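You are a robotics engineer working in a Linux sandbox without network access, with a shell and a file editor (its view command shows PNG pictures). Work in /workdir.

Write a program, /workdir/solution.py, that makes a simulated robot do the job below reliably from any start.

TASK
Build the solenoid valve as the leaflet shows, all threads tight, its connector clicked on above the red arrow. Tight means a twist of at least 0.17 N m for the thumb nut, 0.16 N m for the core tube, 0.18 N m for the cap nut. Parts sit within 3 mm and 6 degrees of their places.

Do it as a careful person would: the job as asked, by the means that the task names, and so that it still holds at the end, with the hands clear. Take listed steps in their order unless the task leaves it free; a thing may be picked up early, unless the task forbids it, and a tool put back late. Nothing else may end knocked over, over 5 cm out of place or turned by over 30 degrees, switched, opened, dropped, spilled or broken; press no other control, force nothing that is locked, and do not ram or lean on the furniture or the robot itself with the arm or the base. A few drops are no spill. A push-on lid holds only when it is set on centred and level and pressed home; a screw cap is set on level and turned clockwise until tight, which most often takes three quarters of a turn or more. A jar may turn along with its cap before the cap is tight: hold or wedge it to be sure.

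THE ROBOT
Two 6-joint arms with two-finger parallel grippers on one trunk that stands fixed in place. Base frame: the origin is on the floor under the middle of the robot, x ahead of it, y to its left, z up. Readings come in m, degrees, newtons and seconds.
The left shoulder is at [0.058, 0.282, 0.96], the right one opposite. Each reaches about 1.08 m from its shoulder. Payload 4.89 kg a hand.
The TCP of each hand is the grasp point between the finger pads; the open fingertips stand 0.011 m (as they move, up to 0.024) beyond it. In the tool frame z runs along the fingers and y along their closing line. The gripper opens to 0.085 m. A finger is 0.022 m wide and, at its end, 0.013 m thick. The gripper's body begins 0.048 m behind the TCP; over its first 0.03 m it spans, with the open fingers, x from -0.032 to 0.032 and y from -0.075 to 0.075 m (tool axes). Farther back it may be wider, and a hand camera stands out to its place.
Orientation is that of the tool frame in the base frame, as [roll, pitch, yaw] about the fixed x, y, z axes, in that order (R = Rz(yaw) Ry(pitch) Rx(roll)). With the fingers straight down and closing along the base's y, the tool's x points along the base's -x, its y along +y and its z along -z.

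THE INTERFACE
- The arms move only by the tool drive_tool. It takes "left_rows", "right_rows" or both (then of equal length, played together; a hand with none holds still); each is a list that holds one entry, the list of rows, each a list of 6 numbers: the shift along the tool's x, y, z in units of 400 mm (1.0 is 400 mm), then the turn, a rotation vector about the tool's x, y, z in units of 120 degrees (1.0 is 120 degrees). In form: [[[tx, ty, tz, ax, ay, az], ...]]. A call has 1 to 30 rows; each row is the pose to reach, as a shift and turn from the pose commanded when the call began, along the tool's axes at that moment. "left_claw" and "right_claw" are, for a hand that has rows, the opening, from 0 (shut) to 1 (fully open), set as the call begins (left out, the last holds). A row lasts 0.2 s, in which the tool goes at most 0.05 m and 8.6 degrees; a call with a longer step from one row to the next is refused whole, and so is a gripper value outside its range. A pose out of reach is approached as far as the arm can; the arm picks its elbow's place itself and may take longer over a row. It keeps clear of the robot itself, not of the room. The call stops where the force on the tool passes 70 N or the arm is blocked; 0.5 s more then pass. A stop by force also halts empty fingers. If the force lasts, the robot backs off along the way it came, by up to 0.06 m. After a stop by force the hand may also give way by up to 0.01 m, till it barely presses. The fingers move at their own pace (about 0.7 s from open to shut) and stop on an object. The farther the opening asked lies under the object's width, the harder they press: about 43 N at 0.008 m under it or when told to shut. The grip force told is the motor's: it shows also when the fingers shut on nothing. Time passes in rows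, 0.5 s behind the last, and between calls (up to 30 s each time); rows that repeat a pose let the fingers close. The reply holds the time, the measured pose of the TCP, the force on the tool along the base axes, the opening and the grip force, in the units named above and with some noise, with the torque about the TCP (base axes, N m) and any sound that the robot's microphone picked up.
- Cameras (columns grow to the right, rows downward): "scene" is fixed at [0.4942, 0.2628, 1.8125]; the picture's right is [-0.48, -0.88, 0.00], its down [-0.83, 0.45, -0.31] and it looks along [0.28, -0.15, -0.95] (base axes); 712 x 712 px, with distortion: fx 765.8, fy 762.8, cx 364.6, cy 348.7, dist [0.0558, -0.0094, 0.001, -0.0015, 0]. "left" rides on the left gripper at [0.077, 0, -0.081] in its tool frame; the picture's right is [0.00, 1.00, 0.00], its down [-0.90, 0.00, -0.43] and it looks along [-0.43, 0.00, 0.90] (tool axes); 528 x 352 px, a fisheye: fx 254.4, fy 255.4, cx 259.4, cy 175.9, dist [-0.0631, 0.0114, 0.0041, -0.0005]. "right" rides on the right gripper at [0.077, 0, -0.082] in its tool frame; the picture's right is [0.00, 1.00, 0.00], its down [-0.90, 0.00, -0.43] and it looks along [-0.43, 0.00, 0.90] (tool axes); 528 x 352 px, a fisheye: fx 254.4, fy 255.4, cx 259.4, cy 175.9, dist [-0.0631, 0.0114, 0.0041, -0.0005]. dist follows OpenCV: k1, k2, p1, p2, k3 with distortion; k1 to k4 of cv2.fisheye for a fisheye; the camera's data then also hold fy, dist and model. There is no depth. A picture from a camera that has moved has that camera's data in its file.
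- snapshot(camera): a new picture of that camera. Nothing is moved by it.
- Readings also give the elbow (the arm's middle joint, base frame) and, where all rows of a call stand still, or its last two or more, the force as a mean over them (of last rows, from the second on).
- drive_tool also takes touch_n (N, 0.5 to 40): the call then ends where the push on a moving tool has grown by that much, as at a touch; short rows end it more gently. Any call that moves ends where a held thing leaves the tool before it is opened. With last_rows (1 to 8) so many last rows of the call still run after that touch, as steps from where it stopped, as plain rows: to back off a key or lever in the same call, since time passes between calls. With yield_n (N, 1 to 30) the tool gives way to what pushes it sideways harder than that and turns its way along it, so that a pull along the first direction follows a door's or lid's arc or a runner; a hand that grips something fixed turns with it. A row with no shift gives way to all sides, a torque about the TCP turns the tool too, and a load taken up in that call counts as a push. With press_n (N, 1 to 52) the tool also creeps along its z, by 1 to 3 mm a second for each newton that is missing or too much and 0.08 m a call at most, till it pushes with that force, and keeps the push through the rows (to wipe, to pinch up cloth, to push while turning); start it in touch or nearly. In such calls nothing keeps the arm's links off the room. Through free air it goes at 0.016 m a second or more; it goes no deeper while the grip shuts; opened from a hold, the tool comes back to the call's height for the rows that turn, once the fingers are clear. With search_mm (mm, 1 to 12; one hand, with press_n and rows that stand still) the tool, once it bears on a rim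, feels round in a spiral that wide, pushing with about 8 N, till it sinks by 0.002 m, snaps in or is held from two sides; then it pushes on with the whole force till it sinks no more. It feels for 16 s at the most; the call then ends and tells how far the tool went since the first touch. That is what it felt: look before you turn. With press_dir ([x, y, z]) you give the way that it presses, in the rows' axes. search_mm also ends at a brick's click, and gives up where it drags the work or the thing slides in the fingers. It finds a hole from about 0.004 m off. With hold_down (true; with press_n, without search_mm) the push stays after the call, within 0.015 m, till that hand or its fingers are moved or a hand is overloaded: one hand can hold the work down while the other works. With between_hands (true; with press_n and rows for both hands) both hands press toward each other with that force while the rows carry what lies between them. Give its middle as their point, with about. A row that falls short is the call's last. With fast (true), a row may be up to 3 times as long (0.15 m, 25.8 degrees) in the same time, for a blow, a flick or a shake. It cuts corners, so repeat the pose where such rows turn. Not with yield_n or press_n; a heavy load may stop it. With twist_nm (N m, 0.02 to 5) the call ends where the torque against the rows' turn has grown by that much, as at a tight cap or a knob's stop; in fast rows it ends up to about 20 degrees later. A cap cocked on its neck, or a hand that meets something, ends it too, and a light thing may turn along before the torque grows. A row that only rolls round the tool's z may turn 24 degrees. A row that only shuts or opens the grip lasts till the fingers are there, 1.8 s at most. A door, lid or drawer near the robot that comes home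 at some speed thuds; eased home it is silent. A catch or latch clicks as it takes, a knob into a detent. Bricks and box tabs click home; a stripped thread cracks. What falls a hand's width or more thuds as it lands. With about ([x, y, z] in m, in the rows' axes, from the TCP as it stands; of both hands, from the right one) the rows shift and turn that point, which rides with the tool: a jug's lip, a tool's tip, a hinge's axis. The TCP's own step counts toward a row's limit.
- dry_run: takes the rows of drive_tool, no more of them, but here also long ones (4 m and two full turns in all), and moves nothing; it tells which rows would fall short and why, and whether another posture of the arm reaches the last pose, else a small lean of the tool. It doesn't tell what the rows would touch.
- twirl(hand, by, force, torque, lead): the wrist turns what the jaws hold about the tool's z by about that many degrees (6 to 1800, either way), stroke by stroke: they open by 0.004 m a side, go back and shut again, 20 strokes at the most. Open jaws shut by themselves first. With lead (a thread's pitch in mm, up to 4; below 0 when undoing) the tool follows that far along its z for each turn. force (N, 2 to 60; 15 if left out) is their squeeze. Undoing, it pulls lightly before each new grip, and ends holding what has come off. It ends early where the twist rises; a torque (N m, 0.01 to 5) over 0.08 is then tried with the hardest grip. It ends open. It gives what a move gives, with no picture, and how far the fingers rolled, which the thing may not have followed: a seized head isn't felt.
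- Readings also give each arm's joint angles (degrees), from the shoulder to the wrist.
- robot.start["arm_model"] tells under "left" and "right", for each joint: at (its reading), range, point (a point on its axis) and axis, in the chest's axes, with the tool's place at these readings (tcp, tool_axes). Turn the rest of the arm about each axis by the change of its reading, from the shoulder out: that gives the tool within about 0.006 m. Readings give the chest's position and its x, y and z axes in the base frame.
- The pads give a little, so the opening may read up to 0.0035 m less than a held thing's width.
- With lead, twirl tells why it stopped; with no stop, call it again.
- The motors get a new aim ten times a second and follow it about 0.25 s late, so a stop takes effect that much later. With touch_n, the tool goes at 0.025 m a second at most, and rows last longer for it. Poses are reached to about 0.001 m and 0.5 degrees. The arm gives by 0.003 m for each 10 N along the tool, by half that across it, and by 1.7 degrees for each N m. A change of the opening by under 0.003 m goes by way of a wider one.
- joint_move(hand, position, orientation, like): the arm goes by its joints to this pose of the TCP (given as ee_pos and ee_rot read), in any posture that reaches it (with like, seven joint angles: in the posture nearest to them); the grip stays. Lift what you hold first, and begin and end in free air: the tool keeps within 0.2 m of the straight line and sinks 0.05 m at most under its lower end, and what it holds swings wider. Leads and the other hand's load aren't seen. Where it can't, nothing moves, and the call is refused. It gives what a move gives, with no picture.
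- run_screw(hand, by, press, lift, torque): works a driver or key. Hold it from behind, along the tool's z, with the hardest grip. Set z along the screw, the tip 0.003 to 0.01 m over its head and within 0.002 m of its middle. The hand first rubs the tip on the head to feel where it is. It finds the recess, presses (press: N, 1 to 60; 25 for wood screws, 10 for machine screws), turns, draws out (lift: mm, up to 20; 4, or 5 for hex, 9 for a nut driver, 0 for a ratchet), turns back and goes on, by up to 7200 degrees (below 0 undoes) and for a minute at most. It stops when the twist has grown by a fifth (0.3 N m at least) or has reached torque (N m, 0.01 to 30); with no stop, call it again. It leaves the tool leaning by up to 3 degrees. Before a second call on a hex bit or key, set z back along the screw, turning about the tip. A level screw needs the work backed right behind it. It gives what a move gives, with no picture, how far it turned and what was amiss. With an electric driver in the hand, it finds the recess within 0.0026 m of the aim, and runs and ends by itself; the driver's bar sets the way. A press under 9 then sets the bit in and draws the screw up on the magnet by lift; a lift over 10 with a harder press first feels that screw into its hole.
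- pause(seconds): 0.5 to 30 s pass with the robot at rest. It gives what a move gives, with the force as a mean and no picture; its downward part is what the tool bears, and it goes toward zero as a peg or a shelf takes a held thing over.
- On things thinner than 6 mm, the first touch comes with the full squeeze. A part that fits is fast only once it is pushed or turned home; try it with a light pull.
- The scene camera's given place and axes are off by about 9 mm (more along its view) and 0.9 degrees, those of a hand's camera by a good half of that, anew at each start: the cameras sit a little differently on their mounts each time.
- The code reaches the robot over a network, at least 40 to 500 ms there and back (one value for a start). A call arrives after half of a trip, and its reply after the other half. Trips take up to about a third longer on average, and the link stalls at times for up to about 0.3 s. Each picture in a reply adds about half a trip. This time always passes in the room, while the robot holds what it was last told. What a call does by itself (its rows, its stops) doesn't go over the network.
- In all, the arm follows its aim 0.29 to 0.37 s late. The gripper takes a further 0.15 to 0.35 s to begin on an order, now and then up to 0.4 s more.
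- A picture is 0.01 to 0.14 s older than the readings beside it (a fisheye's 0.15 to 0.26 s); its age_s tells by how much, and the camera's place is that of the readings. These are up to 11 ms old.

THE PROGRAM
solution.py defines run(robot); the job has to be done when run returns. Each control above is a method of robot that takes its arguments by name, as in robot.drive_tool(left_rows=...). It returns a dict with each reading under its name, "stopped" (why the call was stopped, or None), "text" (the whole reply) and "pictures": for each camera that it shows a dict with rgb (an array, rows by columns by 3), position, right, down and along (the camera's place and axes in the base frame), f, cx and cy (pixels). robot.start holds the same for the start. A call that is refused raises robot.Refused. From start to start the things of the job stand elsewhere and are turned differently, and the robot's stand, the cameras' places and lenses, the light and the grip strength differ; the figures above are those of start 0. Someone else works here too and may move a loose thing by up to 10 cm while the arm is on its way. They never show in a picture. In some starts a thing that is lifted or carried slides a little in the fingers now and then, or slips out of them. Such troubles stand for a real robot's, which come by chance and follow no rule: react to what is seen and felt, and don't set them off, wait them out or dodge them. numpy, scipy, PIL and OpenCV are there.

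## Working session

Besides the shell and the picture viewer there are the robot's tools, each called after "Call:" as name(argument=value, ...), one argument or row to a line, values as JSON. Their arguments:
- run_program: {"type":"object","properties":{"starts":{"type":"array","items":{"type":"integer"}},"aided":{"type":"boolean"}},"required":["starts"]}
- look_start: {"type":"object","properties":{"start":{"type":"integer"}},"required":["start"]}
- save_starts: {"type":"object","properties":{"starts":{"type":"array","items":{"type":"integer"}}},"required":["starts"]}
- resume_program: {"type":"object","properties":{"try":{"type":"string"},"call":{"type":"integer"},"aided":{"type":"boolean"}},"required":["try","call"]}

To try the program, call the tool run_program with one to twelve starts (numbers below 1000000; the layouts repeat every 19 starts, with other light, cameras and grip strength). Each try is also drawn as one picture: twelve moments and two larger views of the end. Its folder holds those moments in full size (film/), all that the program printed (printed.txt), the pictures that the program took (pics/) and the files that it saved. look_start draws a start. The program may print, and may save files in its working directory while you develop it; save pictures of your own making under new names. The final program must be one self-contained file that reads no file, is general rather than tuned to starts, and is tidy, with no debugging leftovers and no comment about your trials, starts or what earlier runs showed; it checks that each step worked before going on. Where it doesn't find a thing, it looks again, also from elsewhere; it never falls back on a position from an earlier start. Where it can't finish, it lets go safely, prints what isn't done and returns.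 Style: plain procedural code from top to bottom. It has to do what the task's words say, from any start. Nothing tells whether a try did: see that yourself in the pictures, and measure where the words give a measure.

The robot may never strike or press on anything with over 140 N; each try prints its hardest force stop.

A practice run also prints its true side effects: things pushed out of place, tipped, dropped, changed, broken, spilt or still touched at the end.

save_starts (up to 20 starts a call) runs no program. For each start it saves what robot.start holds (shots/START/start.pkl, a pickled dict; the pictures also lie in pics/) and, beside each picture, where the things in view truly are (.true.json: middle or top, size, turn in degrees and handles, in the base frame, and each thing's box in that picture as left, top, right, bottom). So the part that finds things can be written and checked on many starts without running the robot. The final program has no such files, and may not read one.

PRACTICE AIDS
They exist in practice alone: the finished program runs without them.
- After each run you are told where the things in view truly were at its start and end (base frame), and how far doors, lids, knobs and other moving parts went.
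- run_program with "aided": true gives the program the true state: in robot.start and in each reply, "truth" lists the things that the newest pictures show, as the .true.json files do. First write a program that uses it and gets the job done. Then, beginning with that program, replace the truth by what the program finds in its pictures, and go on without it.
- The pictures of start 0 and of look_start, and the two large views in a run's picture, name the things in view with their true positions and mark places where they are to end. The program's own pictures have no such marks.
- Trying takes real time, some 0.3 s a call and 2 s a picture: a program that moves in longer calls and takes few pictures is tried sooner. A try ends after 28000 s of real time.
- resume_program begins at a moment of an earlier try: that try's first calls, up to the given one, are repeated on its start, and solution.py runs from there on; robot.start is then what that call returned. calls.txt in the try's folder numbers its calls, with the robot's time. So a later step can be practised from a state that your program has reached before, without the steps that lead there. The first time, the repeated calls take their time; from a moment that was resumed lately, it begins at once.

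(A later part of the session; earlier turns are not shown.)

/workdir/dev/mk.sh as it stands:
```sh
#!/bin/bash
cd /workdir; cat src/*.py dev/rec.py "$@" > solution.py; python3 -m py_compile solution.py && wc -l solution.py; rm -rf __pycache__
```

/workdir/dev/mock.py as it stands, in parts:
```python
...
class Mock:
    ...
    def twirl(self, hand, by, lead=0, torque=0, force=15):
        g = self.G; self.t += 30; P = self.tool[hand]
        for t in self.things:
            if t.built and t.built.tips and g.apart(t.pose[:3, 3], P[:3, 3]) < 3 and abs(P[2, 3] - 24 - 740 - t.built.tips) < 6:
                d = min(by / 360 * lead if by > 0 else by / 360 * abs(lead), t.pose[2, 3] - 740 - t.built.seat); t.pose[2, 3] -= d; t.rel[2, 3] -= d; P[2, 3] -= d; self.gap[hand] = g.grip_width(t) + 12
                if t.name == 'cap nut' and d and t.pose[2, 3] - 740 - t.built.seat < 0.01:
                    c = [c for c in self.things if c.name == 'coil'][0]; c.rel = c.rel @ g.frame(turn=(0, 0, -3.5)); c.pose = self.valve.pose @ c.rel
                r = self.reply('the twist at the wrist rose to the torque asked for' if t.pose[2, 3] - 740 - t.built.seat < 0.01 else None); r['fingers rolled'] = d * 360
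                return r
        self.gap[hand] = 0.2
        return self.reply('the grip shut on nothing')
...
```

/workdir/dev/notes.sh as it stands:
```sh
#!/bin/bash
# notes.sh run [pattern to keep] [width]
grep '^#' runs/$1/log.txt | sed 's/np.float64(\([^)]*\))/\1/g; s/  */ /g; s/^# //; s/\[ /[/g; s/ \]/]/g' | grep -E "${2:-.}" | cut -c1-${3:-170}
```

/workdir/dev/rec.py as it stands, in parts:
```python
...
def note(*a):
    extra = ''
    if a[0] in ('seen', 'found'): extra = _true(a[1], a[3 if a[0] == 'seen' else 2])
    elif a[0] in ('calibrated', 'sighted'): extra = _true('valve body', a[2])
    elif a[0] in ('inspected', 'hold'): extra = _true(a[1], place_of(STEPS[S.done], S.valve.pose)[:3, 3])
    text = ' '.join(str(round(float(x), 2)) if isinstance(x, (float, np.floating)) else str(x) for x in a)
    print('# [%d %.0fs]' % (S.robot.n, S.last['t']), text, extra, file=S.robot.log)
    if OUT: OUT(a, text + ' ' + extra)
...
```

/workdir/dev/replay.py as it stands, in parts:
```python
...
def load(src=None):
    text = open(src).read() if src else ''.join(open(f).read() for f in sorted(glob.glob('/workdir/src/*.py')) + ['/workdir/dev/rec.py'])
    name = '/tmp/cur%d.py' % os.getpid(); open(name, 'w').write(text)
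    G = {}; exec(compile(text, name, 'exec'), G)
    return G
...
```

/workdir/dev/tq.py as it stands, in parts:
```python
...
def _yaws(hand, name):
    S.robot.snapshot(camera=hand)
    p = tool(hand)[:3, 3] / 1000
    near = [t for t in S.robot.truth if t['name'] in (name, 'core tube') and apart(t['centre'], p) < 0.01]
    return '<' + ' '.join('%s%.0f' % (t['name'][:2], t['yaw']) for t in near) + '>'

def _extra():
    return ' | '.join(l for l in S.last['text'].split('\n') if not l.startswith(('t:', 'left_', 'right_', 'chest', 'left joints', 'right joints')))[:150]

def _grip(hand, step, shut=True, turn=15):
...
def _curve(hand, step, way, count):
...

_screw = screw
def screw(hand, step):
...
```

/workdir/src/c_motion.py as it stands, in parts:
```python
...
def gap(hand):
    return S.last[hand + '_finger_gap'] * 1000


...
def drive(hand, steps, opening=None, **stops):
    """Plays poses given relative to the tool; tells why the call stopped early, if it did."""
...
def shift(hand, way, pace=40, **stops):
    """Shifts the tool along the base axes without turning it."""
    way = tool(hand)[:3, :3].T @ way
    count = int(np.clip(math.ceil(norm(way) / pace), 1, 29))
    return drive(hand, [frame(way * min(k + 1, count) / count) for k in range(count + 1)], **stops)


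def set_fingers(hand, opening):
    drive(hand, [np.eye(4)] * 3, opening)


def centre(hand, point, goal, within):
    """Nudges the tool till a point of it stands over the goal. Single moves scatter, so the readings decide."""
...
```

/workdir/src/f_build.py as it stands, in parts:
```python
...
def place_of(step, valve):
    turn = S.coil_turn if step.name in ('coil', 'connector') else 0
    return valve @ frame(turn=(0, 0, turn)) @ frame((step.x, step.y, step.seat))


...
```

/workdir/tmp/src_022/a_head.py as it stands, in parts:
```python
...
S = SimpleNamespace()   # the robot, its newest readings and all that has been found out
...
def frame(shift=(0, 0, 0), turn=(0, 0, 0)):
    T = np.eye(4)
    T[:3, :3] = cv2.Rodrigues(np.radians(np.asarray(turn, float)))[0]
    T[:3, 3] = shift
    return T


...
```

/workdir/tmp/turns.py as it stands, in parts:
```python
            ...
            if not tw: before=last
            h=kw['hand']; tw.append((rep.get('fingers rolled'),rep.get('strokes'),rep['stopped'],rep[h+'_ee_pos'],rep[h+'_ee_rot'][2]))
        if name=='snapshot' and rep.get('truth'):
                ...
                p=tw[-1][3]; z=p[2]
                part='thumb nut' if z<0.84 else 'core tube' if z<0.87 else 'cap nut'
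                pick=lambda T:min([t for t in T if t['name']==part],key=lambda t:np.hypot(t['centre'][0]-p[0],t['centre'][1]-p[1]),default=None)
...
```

```bash
cd /workdir; for r in 96 97 102 109 100 111 104 103 114 107 99 101; do echo == $r; dev/notes.sh 024_start$r 'TQ' 520 | sed 's/^\[[^]]*\] TQ //; s/the twist at the wrist rose to the torque asked for/ROSE/; s/fingers rolled/rolled/; s/stopped in row \([0-9]*\) ([a-z]* hand): the torque grew[^<]*/STOP\1 /; s/thumb nut //; s/core tube //; s/cap nut //'; done
```

```text
== 96
normal <th-60> 
twirl 0.26 {} <th-60> -> <th-61> rolled: 20.0 | strokes: 2 | stopped: ROSE 
twirl 0.35 {} <th-61> -> <th-62> rolled: 120.0 | strokes: 2 
twirl 0.5 {} <th-62> -> <th-63> rolled: 120.0 | strokes: 2 
twirl 0.8 {} <th-63> -> <th-63> rolled: 120.0 | strokes: 2 
twirl 1.5 {} <th-63> -> <th-64> rolled: 120.0 | strokes: 2 
curve -2 <th-64> g25.0 -2:0,6 -4:-3,5 -6:3,5 -8:-5,-3 <th-64> -10:-11,-4 -12:-14,-6 -14:-22,-18 -16:-22,-16 <th-62> -18:-21,-9 -20:-16,-11 -22:-19,-7 -24:-16,-5 <th-54> -26:-8,-5 -28:-8,-6 -30:-11,-4 -32:-2,0 <th-46> -34:-9,-3 -36:-7,-4 -38:-2,-3 -40:-3,-3 <th-38> 
== 97
normal <th163> 
drive 0.16 1 g24.8>24.8 went 0.9 [-0.07, -0.18, -0.16] STOP3 <th163> -> <th163> 
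drive 0.2 1 g25.0>25.0 went 0.6 [0.08, -0.12, -0.21] STOP3 <th163> -> <th164> 
drive 0.24 1 g25.1>25.1 went 0.7 [0.02, 0.02, -0.23] STOP3 <th164> -> <th164> 
drive 0.28 1 g24.7>23.9 went 12.4 [-0.03, 0.01, -0.1] STOP14 <th164> -> <th163> 
drive 0.35 1 g24.8>23.7 went 17.6 [-0.02, -0.05, -0.24] STOP20 <th163> -> <th159> 
drive 0.45 1 g24.9>24.5 went 24.1 [0.02, 0.0, -0.19] STOP26 <th159> -> <th155> 
drive 0.6 1 g25.0>24.4 went 29.3 [-0.08, -0.02, 0.49] <th155> -> <th151> 
curve -2 <th151> g24.6 -2:-11,-8 -4:-4,4 -6:-11,-7 -8:-12,0 <th152> -10:-23,-12 -12:-24,-9 -14:-33,-17 -16:-29,-12 <th155> -18:-29,-11 -20:-24,-6 -22:-21,-7 -24:-21,-8 <th162> -26:-17,-8 -28:-13,-7 -30:-13,-5 -32:-10,-5 <th171> -34:-11,-3 -36:-7,0 -38:-6,-4 -40:-7,-3 <th178> 
== 102
normal <th40> 
curve -2 <th40> g25.1 -2:-3,0 -4:-5,-2 -6:-3,4 -8:1,1 <th41> -10:-1,6 -12:-3,0 -14:-7,-1 -16:-9,-8 <th41> -18:-12,-5 -20:-12,-7 -22:-11,-4 -24:-10,-7 <th48> -26:-10,-5 -28:-5,-3 -30:-7,-1 -32:0,-3 <th57> -34:-5,-2 -36:-5,-5 -38:-1,-1 -40:-3,-2 <th65> 
curve 2 <th65> g23.7 2:3,1 4:2,4 6:4,2 8:7,0 <th58> 10:1,10 12:7,3 14:6,1 16:8,3 <th50> 18:7,5 20:9,7 22:12,10 24:15,5 <th44> 26:19,12 28:14,13 30:21,13 32:16,8 <th40> 33:17,12 35:12,8 38:12,9 40:10,6 <th39> 42:11,10 44:-3,-3 46:10,6 48:6,-1 <th39> 
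== 109
normal <th-84> 
twirl 0.26 {'force': 60} <th-84> -> <th-80> rolled: 11.0 | strokes: 2 | stopped: ROSE 
twirl 0.35 {'force': 60} <th-80> -> <th-89> rolled: 16.0 | strokes: 2 | stopped: ROSE 
twirl 0.5 {'force': 60} <th-89> -> <th-95> rolled: 120.0 | strokes: 2 
twirl 0.8 {'force': 60} <th-95> -> <th-96> rolled: 120.0 | strokes: 2 
curve -2 <th-96> g24.2 -2:-8,5 -4:-17,-9 -6:-24,-6 -8:-28,-11 <th-95> -10:-40,-15 -12:-32,-15 -14:-27,-18 -16:-24,-15 <th-89> -18:-23,-14 -20:-18,-11 -22:-20,-14 -24:-22,-11 <th-81> -26:-13,-9 -28:-8,-6 -30:-12,-5 -32:-7,-8 <th-72> -34:-11,1 -36:-4,1 -38:-5,-4 -40:-5,-4 <th-64> 
curve 2 <th-64> g24.4 2:7,3 4:3,1 6:10,4 8:6,1 <th-71> 10:11,5 12:12,4 14:16,11 16:14,7 <th-77> 18:18,12 20:21,9 22:17,14 24:24,16 <th-84> 26:24,14 28:24,14 30:27,19 32:37,23 <th-90> 34:42,23 35:38,23 38:38,30 40:40,19 <th-93> 42:27,22 44:27,22 45:25,22 48:23,20 <th-95> 
curve 2 <th-95> g24.2 2:15,9 3:16,11 5:22,14 7:34,21 <th-96> 9:38,22 11:39,23 13:31,22 15:36,19 <th-98> 17:32,22 20:25,25 22:22,22 23:19,8 <th-99> 26:18,7 28:10,1 30:11,7 32:12,12 <th-99> 34:9,-7 36:11,9 37:17,20 39:23,22 <th-99> 41:37,27 43:41,31 46:17,25 47:29,20 <th-101> 
== 100
normal <th71> 
drive 0.24 5 g24.7>24.0 went 7.8 [0.01, 0.02, -0.28] STOP3 <th71> -> <th71> 
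drive 0.3 5 g24.7>23.9 went 8.7 [-0.01, -0.01, -0.28] STOP3 <th71> -> <th70> 
drive 0.4 5 g24.9>24.3 went 15.5 [-0.03, 0.02, -0.23] STOP5 <th70> -> <th64> 
drive 0.6 5 g24.8>24.8 went 29.7 [0.01, 0.0, 0.24] <th64> -> <th62> 
drive 0.16 1 g24.6>24.6 went 0.5 [-0.14, 0.16, -0.16] STOP3 <th62> -> <th62> 
drive 0.2 1 g24.7>24.7 went 0.9 [-0.04, -0.01, -0.21] STOP3 <th62> -> <th62> 
drive 0.24 1 g25.0>25.0 went 0.9 [-0.01, 0.02, -0.32] STOP3 <th62> -> <th63> 
drive 0.28 1 g24.7>24.0 went 16.9 [-0.07, -0.08, -0.06] STOP18 <th63> -> <th62> 
drive 0.35 1 g24.7>24.2 went 18.9 [-0.02, 0.02, -0.14] STOP21 <th62> -> <th61> 
drive 0.45 1 g25.0>25.0 went 29.5 [0.0, -0.07, 0.3] <th61> -> <th59> 
drive 0.6 1 g25.0>25.0 went 29.6 [0.0, 0.09, 0.31] <th59> -> <th57> 
curve -2 <th57> g24.8 -2:-12,-1 -4:-14,-1 -6:-15,-6 -8:-14,0 <th58> -10:-11,4 -12:-3,6 -14:-15,-8 -16:-24,-10 <th59> -18:-29,-13 -20:-32,-14 -22:-23,-10 -24:-24,-9 <th64> -26:-29,-6 -27:-22,-12 -30:-23,-11 -32:-19,-10 <th72> -34:-10,-12 -36:-7,-11 -38:-11,1 -40:-13,-4 <th80> 
== 111
normal <th11> 
twirl 0.26 {} <th11> -> <th9> rolled: 0.0 | strokes: 2 | stopped: ROSE 
twirl 0.35 {} <th9> -> <th7> rolled: 120.0 | strokes: 3 
twirl 0.5 {} <th7> -> <th6> rolled: 120.0 | strokes: 2 
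twirl 0.8 {} <th6> -> <th6> rolled: 120.0 | strokes: 2 
twirl 1.5 {} <th6> -> <th5> rolled: 120.0 | strokes: 2 
curve -2 <th5> g24.3 -1:-8,-7 -3:-17,-4 -5:-22,-6 -7:-27,-8 <th7> -9:-18,-6 -12:-21,-9 -14:-13,-6 -16:-15,-4 <th15> -18:-14,-4 -20:-9,-7 -22:-11,-5 -24:-9,-2 <th24> -25:-7,-5 -28:-7,0 -30:-6,-5 -32:-6,1 <th32> -33:-6,-3 -36:-3,0 -38:-2,-2 -40:-6,-6 <th40> 
curve 2 <th41> g24.2 2:1,0 4:1,-3 6:2,1 8:3,4 <th33> 10:8,4 12:6,5 14:5,5 16:8,2 <th26> 18:9,4 20:11,7 22:10,6 24:14,5 <th20> 26:16,6 28:18,8 30:17,9 32:24,9 <th14> 34:24,11 36:25,12 38:31,11 40:29,14 <th9> 42:28,14 44:16,9 46:18,10 48:23,11 <th8> 
curve 2 <th8> g24.6 2:4,-5 4:12,7 6:14,10 8:22,11 <th7> 9:23,13 11:28,9 14:28,15 15:22,13 <th5> 18:19,13 20:20,11 22:12,5 24:13,9 <th5> 26:20,12 28:9,4 30:7,4 32:5,0 <th5> 34:2,-5 36:8,0 38:11,10 40:20,11 <th4> 42:28,13 43:24,15 46:21,18 48:26,23 <th3> 
twirl 0.26 {} <th3> -> <th3> rolled: 0.0 | strokes: 2 | stopped: ROSE 
twirl 0.35 {} <th3> -> <th2> rolled: 120.0 | strokes: 3 
twirl 0.5 {} <th2> -> <th2> rolled: 120.0 | strokes: 2 
twirl 0.8 {} <th2> -> <th1> rolled: 120.0 | strokes: 2 
twirl 1.5 {} <th1> -> <th1> rolled: 120.0 | strokes: 2 
== 104
normal <co-136> 
curve -2 <co-136> g33.4 -2:-16,-12 -4:-6,-2 -6:-4,-2 -7:-28,-28 <co-136> -9:-29,-29 -11:-26,-28 -13:-28,-29 -15:-25,-21 <co-128> -17:-24,-22 -20:-23,-22 -21:-22,-18 -23:-15,-15 <co-120> -26:-14,-12 -28:-15,-12 -30:-12,-9 -32:-4,-2 <co-112> -34:-5,-3 -36:-4,-3 -38:-2,-3 -40:-5,-5 <co-103> 
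curve 2 <co-103> g32.7 2:4,2 4:1,1 6:3,2 8:5,9 <co-111> 10:7,7 12:9,9 14:8,14 15:14,16 <co-119> 18:18,15 20:19,20 22:21,21 24:24,26 <co-127> 25:25,20 28:26,25 29:31,27 31:32,26 <co-134> 33:31,32 35:32,27 37:50,61 38:78,71 <co-139> 
twirl 0.26 {} <co-139> -> <co-137> rolled: 1.0 | strokes: 2 | stopped: ROSE 
twirl 0.35 {} <co-137> -> <co-137> rolled: 1.0 | strokes: 2 | stopped: ROSE 
twirl 0.5 {} <co-137> -> <co-137> rolled: 1.0 | strokes: 2 | stopped: ROSE 
twirl 0.8 {} <co-137> -> <co-139> rolled: 120.0 | strokes: 2 
twirl 1.5 {} <co-139> -> <co-139> rolled: 120.0 | strokes: 2 
== 103
normal <co117> 
twirl 0.26 {} <co117> -> <co115> rolled: 7.0 | strokes: 2 | stopped: ROSE 
twirl 0.35 {} <co115> -> <co115> rolled: 9.0 | strokes: 2 | stopped: ROSE 
twirl 0.5 {} <co115> -> <co116> rolled: 8.0 | strokes: 2 | stopped: ROSE 
twirl 0.8 {} <co116> -> <co114> rolled: 120.0 | strokes: 2 
twirl 1.5 {} <co114> -> <co114> rolled: 120.0 | strokes: 2 
curve -2 <co114> g34.1 -2:-11,-9 -3:-30,-28 -6:-27,-24 -7:-28,-28 <co121> -10:-23,-21 -11:-26,-22 -14:-23,-23 -16:-28,-17 <co129> -18:-20,-21 -20:-18,-10 -22:-15,-11 -24:-10,-8 <co137> -26:-10,-10 -28:-7,-8 -30:-2,-6 -32:-6,-5 <co144> -34:-5,-3 -36:-3,0 -38:-2,0 -40:-7,-3 <co153> 
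drive 0.16 1 g33.6>33.6 went 22.1 [0.02, -0.03, -0.02] STOP23 <co153> -> <co131> 
drive 0.2 1 g32.9>32.9 went 5.7 [-0.02, -0.01, -0.05] STOP7 <co131> -> <co125> 
drive 0.24 1 g33.6>32.8 went 5.5 [0.01, 0.0, -0.07] STOP7 <co125> -> <co124> 
drive 0.28 1 g33.5>32.8 went 9.2 [-0.01, -0.02, -0.08] STOP11 <co124> -> <co121> 
drive 0.35 1 g33.8>32.9 went 16.9 [0.0, 0.04, -0.05] STOP20 <co121> -> <co114> 
drive 0.45 1 g34.3>33.2 went 17.3 [-0.02, -0.01, 0.05] STOP19 <co114> -> <co114> 
drive 0.6 1 g34.2>32.8 went 17.8 [0.04, -0.02, 0.09] STOP20 <co114> -> <co114> 
== 114
normal <co73 ca22> 
twirl 0.26 {} <co73 ca22> -> <co73 ca22> rolled: 14.0 | strokes: 2 | stopped: ROSE 
twirl 0.35 {} <co73 ca22> -> <co71 ca19> rolled: 15.0 | strokes: 2 | stopped: ROSE 
twirl 0.5 {} <co71 ca19> -> <co72 ca14> rolled: 56.0 | strokes: 2 | stopped: ROSE 
twirl 0.8 {} <co72 ca14> -> <co70 ca12> rolled: 120.0 | strokes: 2 
twirl 1.5 {} <co70 ca12> -> <co70 ca12> rolled: 120.0 | strokes: 2 
curve -2 <co70 ca12> g27.2 -2:-9,-8 -4:-18,-13 -6:-22,-23 -7:-26,-22 <co73 ca16> -9:-27,-25 -11:-30,-22 -13:-27,-21 -16:-27,-17 <co80 ca23> -18:-24,-16 -19:-27,-21 -21:-21,-17 -24:-15,-11 <co87 ca31> -26:-16,-13 -28:-17,-12 -30:-13,-9 -32:-12,-9 <co94 ca39> -33:-6,-5 -36:-6,-6 -38:-3,-5 -40:-3,-4 <co102 ca47> 
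== 107
normal <co21 ca14> 
drive 0.16 1 g27.8>27.8 went 0.6 [-0.03, -0.01, -0.11] STOP3 <co21 ca14> -> <co20 ca13> 
drive 0.2 1 g27.6>27.6 went 1.5 [-0.01, -0.01, -0.03] STOP3 <co20 ca13> -> <co19 ca12> 
drive 0.24 1 g27.4>27.4 went 0.2 [-0.03, 0.0, -0.02] STOP3 <co19 ca12> -> <co18 ca11> 
drive 0.28 1 g27.7>27.7 went 1.3 [-0.02, -0.02, -0.09] STOP4 <co18 ca11> -> <co18 ca10> 
drive 0.35 1 g27.5>27.5 went 2.9 [0.01, 0.0, 0.0] STOP4 <co18 ca10> -> <co18 ca7> 
drive 0.45 1 g27.0>27.0 went 6.3 [-0.01, -0.01, -0.1] STOP9 <co18 ca7> -> <co18 ca2> 
drive 0.6 1 g27.2>27.6 went 29.8 [0.01, 0.03, 0.1] <co18 ca2> -> <co18 ca0> 
curve -2 <co18 ca0> g27.0 -2:-13,-9 -4:-29,-22 -5:-31,-22 -8:-24,-20 <co24 ca7> -9:-25,-20 -11:-19,-17 -14:-27,-14 -16:-19,-16 <co30 ca15> -18:-20,-12 -20:-17,-16 -22:-20,-15 -24:-16,-11 <co38 ca23> -26:-14,-10 -28:-7,-9 -30:-6,-3 -32:-8,-7 <co46 ca31> -34:-5,-2 -36:-3,-2 -38:2,-4 -40:-5,-3 <co54 ca39> 
== 99
normal <co172 ca-115> 
curve -2 <co172 ca-115> g28.1 -2:-20,-11 -4:-14,-9 -6:-12,-9 -8:-10,-8 <co172 ca-114> -10:-5,-2 -12:1,1 -14:-7,-9 -16:-21,-15 <co172 ca-114> -18:-23,-16 -20:-23,-19 -22:-24,-18 -24:-28,-23 <co176 ca-108> -26:-25,-18 -28:-24,-14 -30:-23,-10 -32:-19,-17 <co-177 ca-101> -34:-18,-6 -36:-14,-16 -38:-20,-12 -40:-15,-8 <co-170 ca-93> 
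curve 2 <co-170 ca-93> g27.0 2:15,5 4:11,8 5:13,6 7:17,10 <co-176 ca-99> 9:20,10 11:18,15 13:19,15 15:22,23 <co178 ca-105> 17:24,20 19:26,17 21:27,18 23:26,23 <co173 ca-113> 25:26,25 27:29,19 29:35,24 31:34,22 <co170 ca-118> 33:34,22 35:31,27 37:27,23 39:27,18 <co170 ca-120> 41:26,18 43:21,15 45:17,17 47:17,10 <co170 ca-120> 
== 101
normal <co-82 ca-99> 
twirl 0.26 {'force': 60} <co-82 ca-99> -> <co-82 ca-102> rolled: 0.0 | strokes: 2 | stopped: ROSE 
twirl 0.35 {'force': 60} <co-82 ca-102> -> <co-82 ca-103> rolled: 1.0 | strokes: 2 | stopped: ROSE 
twirl 0.5 {'force': 60} <co-82 ca-103> -> <co-82 ca-103> rolled: 120.0 | strokes: 2 
twirl 0.8 {'force': 60} <co-82 ca-103> -> <co-82 ca-104> rolled: 120.0 | strokes: 2 
curve -2 <co-82 ca-103> g27.5 -2:-20,-13 -4:-28,-13 -6:-28,-17 -8:-24,-23 <co-77 ca-98> -10:-26,-23 -12:-30,-16 -14:-26,-21 -16:-19,-16 <co-71 ca-90> -18:-20,-14 -20:-19,-16 -22:-17,-8 -24:-15,-13 <co-64 ca-82> -26:-15,-10 -28:-9,-9 -30:-15,-6 -32:-7,-5 <co-57 ca-74> -34:-9,-3 -36:-5,-5 -38:1,-4 -40:-4,0 <co-48 ca-65> 
```

```bash
cd /workdir; for d in runs/02[0-4]_*; do r=${d#runs/}; echo "$r $(grep -E '\] held (thumb|coil [^r]|coil \[|bonnet|cap)' $d/log.txt | awk '{printf "%s/%s ", $5, $NF}' | cut -c1-100) | $(grep -E 'screwed thumb' $d/log.txt | awk '{printf "%s+%s ", $7,$8}')"; done | awk '!s[substr($1,5)]++' ; grep -E 'twirl|drive' runs/024_start102/log.txt | sed -n '/twirl/,$p' | grep -oE 'g [0-9.]+ [0-9.]+' | tail -12 | tr '\n' ';'
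```

```text
020_start79 bonnet/26.4 thumb/23.7  | 7+9.0 
020_start83 bonnet/25.8 thumb/22.3 thumb/22.0 thumb/22.8 coil/22.6 cap/23.2 cap/24.3  | 7+9.0 7+8.0 
020_start84 bonnet/32.5 bonnet/32.2 thumb/29.4 thumb/29.8 coil/30.8 cap/31.1  | 7+9.0 7+9.0 
020_start85 bonnet/29.5 thumb/25.2 thumb/24.9 thumb/25.5 coil/26.1 cap/27.4  | 7+9.0 7+8.0 
020_start87 bonnet/25.1 bonnet/23.8 thumb/23.4 thumb/23.4 thumb/22.2  | 7+9.0 7+9.0 
020_start88 bonnet/32.7 thumb/31.1 thumb/32.9 coil/31.7 cap/30.5 cap/30.1  | 7+8.0 7+8.0 
020_start89 bonnet/21.2 thumb/19.5 thumb/19.1 thumb/19.7 coil/19.5 cap/19.2  | 7+360.0 7+360.0 
020_start90 bonnet/25.2 thumb/24.3 thumb/24.7 coil/24.8 cap/24.4  | 7+19.0 7+30.0 
020_start91 bonnet/20.8 bonnet/21.0 thumb/22.0 thumb/21.0 thumb/21.3 thumb/19.9 coil/19.9 cap/19.1  | 7+360.0 7+9.0 
020_start94 bonnet/36.3 thumb/32.7 thumb/32.3 coil/34.0 cap/33.7  | 7+18.0 7+17.0 
021_start100 bonnet/32.3 thumb/28.3 thumb/29.5 coil/29.0 cap/30.2  | 7+78.0 7+8.0 
021_start101 bonnet/26.6 thumb/24.9 thumb/24.1 thumb/24.2 thumb/24.9 coil/24.7 cap/25.1 coil/25.3 coil/24.7  | 7+19.0 7+19.0 
021_start102 bonnet/20.3 thumb/18.5 thumb/17.8 coil/19.0 cap/18.9  | 7+232.0 7+360.0 
021_start106 bonnet/34.0 thumb/32.7 thumb/31.5 thumb/32.0 thumb/29.8 thumb/31.3 thumb/31.9 thumb/30.8 coil/31.3 c | 7+8.0 7+18.0 
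021_start110 bonnet/34.7 bonnet/34.6 thumb/32.8 thumb/31.8 thumb/30.7 thumb/30.5 thumb/33.0 coil/31.6 cap/31.9 co | 7+8.0 7+36.0 
021_start95 bonnet/35.8 bonnet/37.5 thumb/33.2 thumb/32.2 coil/34.1 cap/31.6 cap/32.3 cap/32.2 coil/32.5 coil/32 | 7+9.0 7+9.0 
021_start96 bonnet/27.0 thumb/25.1 thumb/25.7 coil/24.4 cap/25.9 cap/25.3 coil/24.4  | 7+19.0 7+19.0 
021_start97 bonnet/39.1 thumb/34.9 thumb/34.4 coil/35.2 cap/37.2 coil/36.0  | 7+9.0 7+9.0 
021_start98 bonnet/21.3 thumb/20.4 thumb/21.2 coil/20.1 coil/20.4 cap/21.1 cap/21.7  | 7+324.0 7+50.0 
021_start99 bonnet/28.3 bonnet/28.6 thumb/25.9 thumb/26.9 coil/27.8 cap/27.3 coil/27.5 coil/26.3  | 7+9.0 7+38.0 
022_start103 bonnet/35.7 bonnet/34.9 thumb/34.7 thumb/31.9 coil/32.8 cap/33.9 coil/34.0  | 7+9.0 7+9.0 
022_start104 bonnet/42.6 thumb/37.1 thumb/35.8 thumb/38.2 coil/37.4 cap/38.2  | 7+9.0 7+9.0 
022_start105 bonnet/40.2 thumb/35.8 thumb/36.0 thumb/34.8 coil/36.8 cap/35.0  | 7+8.0 7+9.0 
022_start107 bonnet/33.6 thumb/31.3 thumb/32.1 coil/31.8 coil/31.5 cap/30.7 cap/32.0 coil/32.8 coil/31.9  | 7+9.0 7+9.0 
022_start108 bonnet/26.2 thumb/26.5 thumb/26.9 coil/26.1 coil/26.0 cap/25.8  | 7+27.0 7+10.0 
022_start109 bonnet/39.0 thumb/36.3 thumb/38.4 coil/36.7 cap/0.0 cap/39.7  | 7+19.0 7+9.0 
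022_start111 bonnet/28.7 thumb/27.2 thumb/27.6 coil/29.2 cap/26.9  | 7+8.0 7+17.0 
022_start112 bonnet/25.7 thumb/24.1 thumb/24.9 coil/23.2 coil/25.1 cap/24.4 cap/24.2  | 7+8.0 7+29.0 
022_start113 bonnet/23.0 thumb/0.1 thumb/22.8 thumb/22.3 coil/21.5 cap/21.2  | 7+19.0 7+26.0 
022_start114 bonnet/36.0 thumb/33.2 thumb/32.9 coil/33.3 cap/32.2 cap/32.2 coil/33.2 coil/32.7  | 7+9.0 7+9.0 
022_start117 bonnet/21.6 bonnet/21.8 thumb/22.7 thumb/18.7 coil/19.8 coil/20.3 cap/19.7 cap/20.8  | 7+356.0 7+298.0 
022_start118 bonnet/22.8 thumb/20.6 thumb/22.0 coil/20.5 cap/21.2 cap/21.5  | 7+8.0 7+360.0 
g 25.1 21.7;g 25.1 22.1;g 25.1 21.7;g 25.1 21.7;g 25.1 21.8;g 25.1 21.3;g 25.1 21.4;g 25.1 21.7;g 25.1 22.2;g 25.1 22.6;g 25.1 21.9;g 25.1 21.5;
```

```bash
cd /workdir; python3 tmp/turns.py 'runs/024_*' | cut -c1-120; for r in 96 97 102 109 100 111; do echo $r $(grep -A400 'TQ normal' runs/024_start$r/log.txt | grep -oE ' g 2[0-9.]+ [0-9.]+' | awk '$3>10{s+=$3;n++} END{print s/n}') $(grep twirl runs/024_start$r/log.txt | head -1 | cut -d' ' -f4); done
```

```text
024_start100 thu  21(6+26)
024_start101 cor 359(4+8) cap  14(6+1) cap   3(0+0) cap   1(0+1)
024_start102 thu  19(6+233)
024_start103 cor 358(4+0)
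024_start104 cor 358(4+1)
024_start107 cor 352(3+330) cap  14(6+9)
024_start109 thu  22(6+19) thu 356(0+11) thu   9(0+16)
024_start111 thu  23(6+18) thu   2(0+0) thu   6(4+0)
024_start114 cor   3(3+331) cap  12(6+1) cap   0(0+14) cap   3(0+15) cap   5(0+56)
024_start96 thu  23(6+19) thu   1(0+20)
024_start97 thu  21(6+9)
024_start99 cor   2(3+317) cap  13(6+8)
96 28.8122 l
97 42.8764 r
102 21.7722 r
109 43.8108 r
100 34.8143 l
111 32.823 l
```

```bash
cd /workdir; python3 - <<'E'
s=open('dev/tq.py').read()
s=s[:s.index('_screw = screw')]+'''
def _finish(hand, step, how):
    if how == 'tips':
        set_fingers(hand, 33); centre(hand, np.zeros(3), place_of(step, S.sighted[hand])[:3, 3], 0.6)
    else:
        _grip(hand, step, how != 'rim', 60)
    t0, g = S.last['t'], gap(hand)
    if how in ('tips', 'rim'):
        S.last = S.robot.twirl(hand=hand, by=180, lead=0.01, torque=0.6, force=60)
    elif how == 'fast':
        drive(hand, [frame(turn=(0, 0, 25 * (k + 1))) for k in range(5)], fast=True)
    elif how == 'rock':
        drive(hand, [frame(turn=(0, 0, a)) for a in (24, 48, 72, 96, 120)], press_n=8)
    else:
        pace = int(how)
        drive(hand, [frame(turn=(0, 0, pace * (k + 1))) for k in range(120 // pace)])
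    e, T, F = _extra()[:70], S.last[hand + '_wrist_torque'][2], S.last[hand + '_finger_force']
    set_fingers(hand, 33)
    note('TQ', how, _yaws(hand, step.name), 'T', T, 'F', F, e)

_screw = screw
def screw(hand, step):
    _screw(hand, step)
    note('TQ normal', _yaws(hand, step.name))
    for how in _PLAN:
        try: _finish(hand, step, how)
        except S.robot.Refused as e: note('TQ refused', how, e)
    _curve(hand, step, -2, 16)
    set_fingers(hand, 33); shift(hand, (0, 0, 80))
    raise KeyboardInterrupt

_built = _run
def _run(robot):
    global STEPS, _PLAN
    k = int(robot.start['pictures']['left']['f'] * 1000) % 3
    _PLAN = (('tips', 'tips', 'rim', 'rim', '24', '24', 'fast', '8'), ('24', '24', 'fast', 'fast', 'rim', 'rim', '8'), ('rim', 'rim', 'rim', '8', '8', '24', 'rock'))[k]
    STEPS = STEPS[3:5]
    try: _built(robot)
    except KeyboardInterrupt: pass
BUDGET = 1000
'''
open('dev/tq.py','w').write(s)
E
dev/mk.sh dev/tq.py; python3 - <<'E'
import pickle,glob
for s in (102,89,91,98,117,118,83,113,87,104,109,111,96,112):
    r=sorted(glob.glob('/workdir/runs/02*_start%d'%s))[-1]
    with open(r+'/calls00.pkl','rb') as h: n,kw,rep=pickle.load(h)
    print(s,int(rep['pictures']['left']['f']*1000)%3,end='; ')
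E
echo; grep -h 'inspected coil \[' runs/02[1-3]_*/log.txt | wc -l; for d in runs/02[1-3]_*; do grep -h 'inspected coil \[' $d/log.txt | head -1 | grep -oE 'tilt [0-9.]+ yaw [-0-9.]+' | cut -d' ' -f4; done | tr '\n' ' '
```

```text
1830 solution.py
102 0; 89 0; 91 0; 98 0; 117 0; 118 0; 83 0; 113 0; 87 0; 104 0; 109 0; 111 0; 96 0; 112 0; 
81
4.1 4.5 3.6 4.0 4.3 4.9 4.4 2.5 4.5 4.5 0.1 -0.2 -0.2 -0.7 -0.6 0.5 -0.5 0.0 0.2 -0.3 0.3 0.1 -0.4 -0.1 -0.3 0.1 
```

```bash
cd /workdir; sed -i "s/k = int(robot.start\['pictures'\]\['left'\]\['f'\] \* 1000) % 3/k = round(robot.start['pictures']['left']['f'] * 10) % 3/" dev/tq.py; dev/mk.sh dev/tq.py; python3 - <<'E'
import pickle,glob
for s in (102,89,91,98,117,118,83,113,87,104,109,111,96,112,97):
    r=sorted(glob.glob('/workdir/runs/02*_start%d'%s))[-1]
    with open(r+'/calls00.pkl','rb') as h: n,kw,rep=pickle.load(h)
    print(s,round(rep['pictures']['left']['f']*10)%3,end='; ')
E
```

```text
1830 solution.py
102 0; 89 0; 91 0; 98 0; 117 0; 118 0; 83 0; 113 0; 87 0; 104 0; 109 0; 111 0; 96 0; 112 0; 97 0; 
```

```bash
cd /workdir; python3 - <<'E'
import pickle,glob
for s in (102,89,91,98,117,118,83,113,87,104,109,111,96,112,97):
    r=sorted(glob.glob('/workdir/runs/02*_start%d'%s))[-1]
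    with open(r+'/calls00.pkl','rb') as h: n,kw,rep=pickle.load(h)
    p=rep['pictures']['left']
    print(s,p['f'],p['cx'],round(rep['left_ee_pos'][0]*1e4)%3,end='; ')
E
```

```text
102 254.4 259.4 1; 89 254.4 259.4 2; 91 254.4 259.4 0; 98 254.4 259.4 0; 117 254.4 259.4 1; 118 254.4 259.4 1; 83 254.4 259.4 2; 113 254.4 259.4 0; 87 254.4 259.4 2; 104 254.4 259.4 0; 109 254.4 259.4 0; 111 254.4 259.4 2; 96 254.4 259.4 2; 112 254.4 259.4 1; 97 254.4 259.4 0; 
```

```bash
cd /workdir; sed -i "s/k = round(robot.start\['pictures'\]\['left'\]\['f'\] \* 10) % 3/k = round(robot.start['left_ee_pos'][0] * 1e4) % 3/" dev/tq.py; dev/mk.sh dev/tq.py; grep -n "k = round" solution.py
```

```text
1830 solution.py
1825:    k = round(robot.start['left_ee_pos'][0] * 1e4) % 3
```

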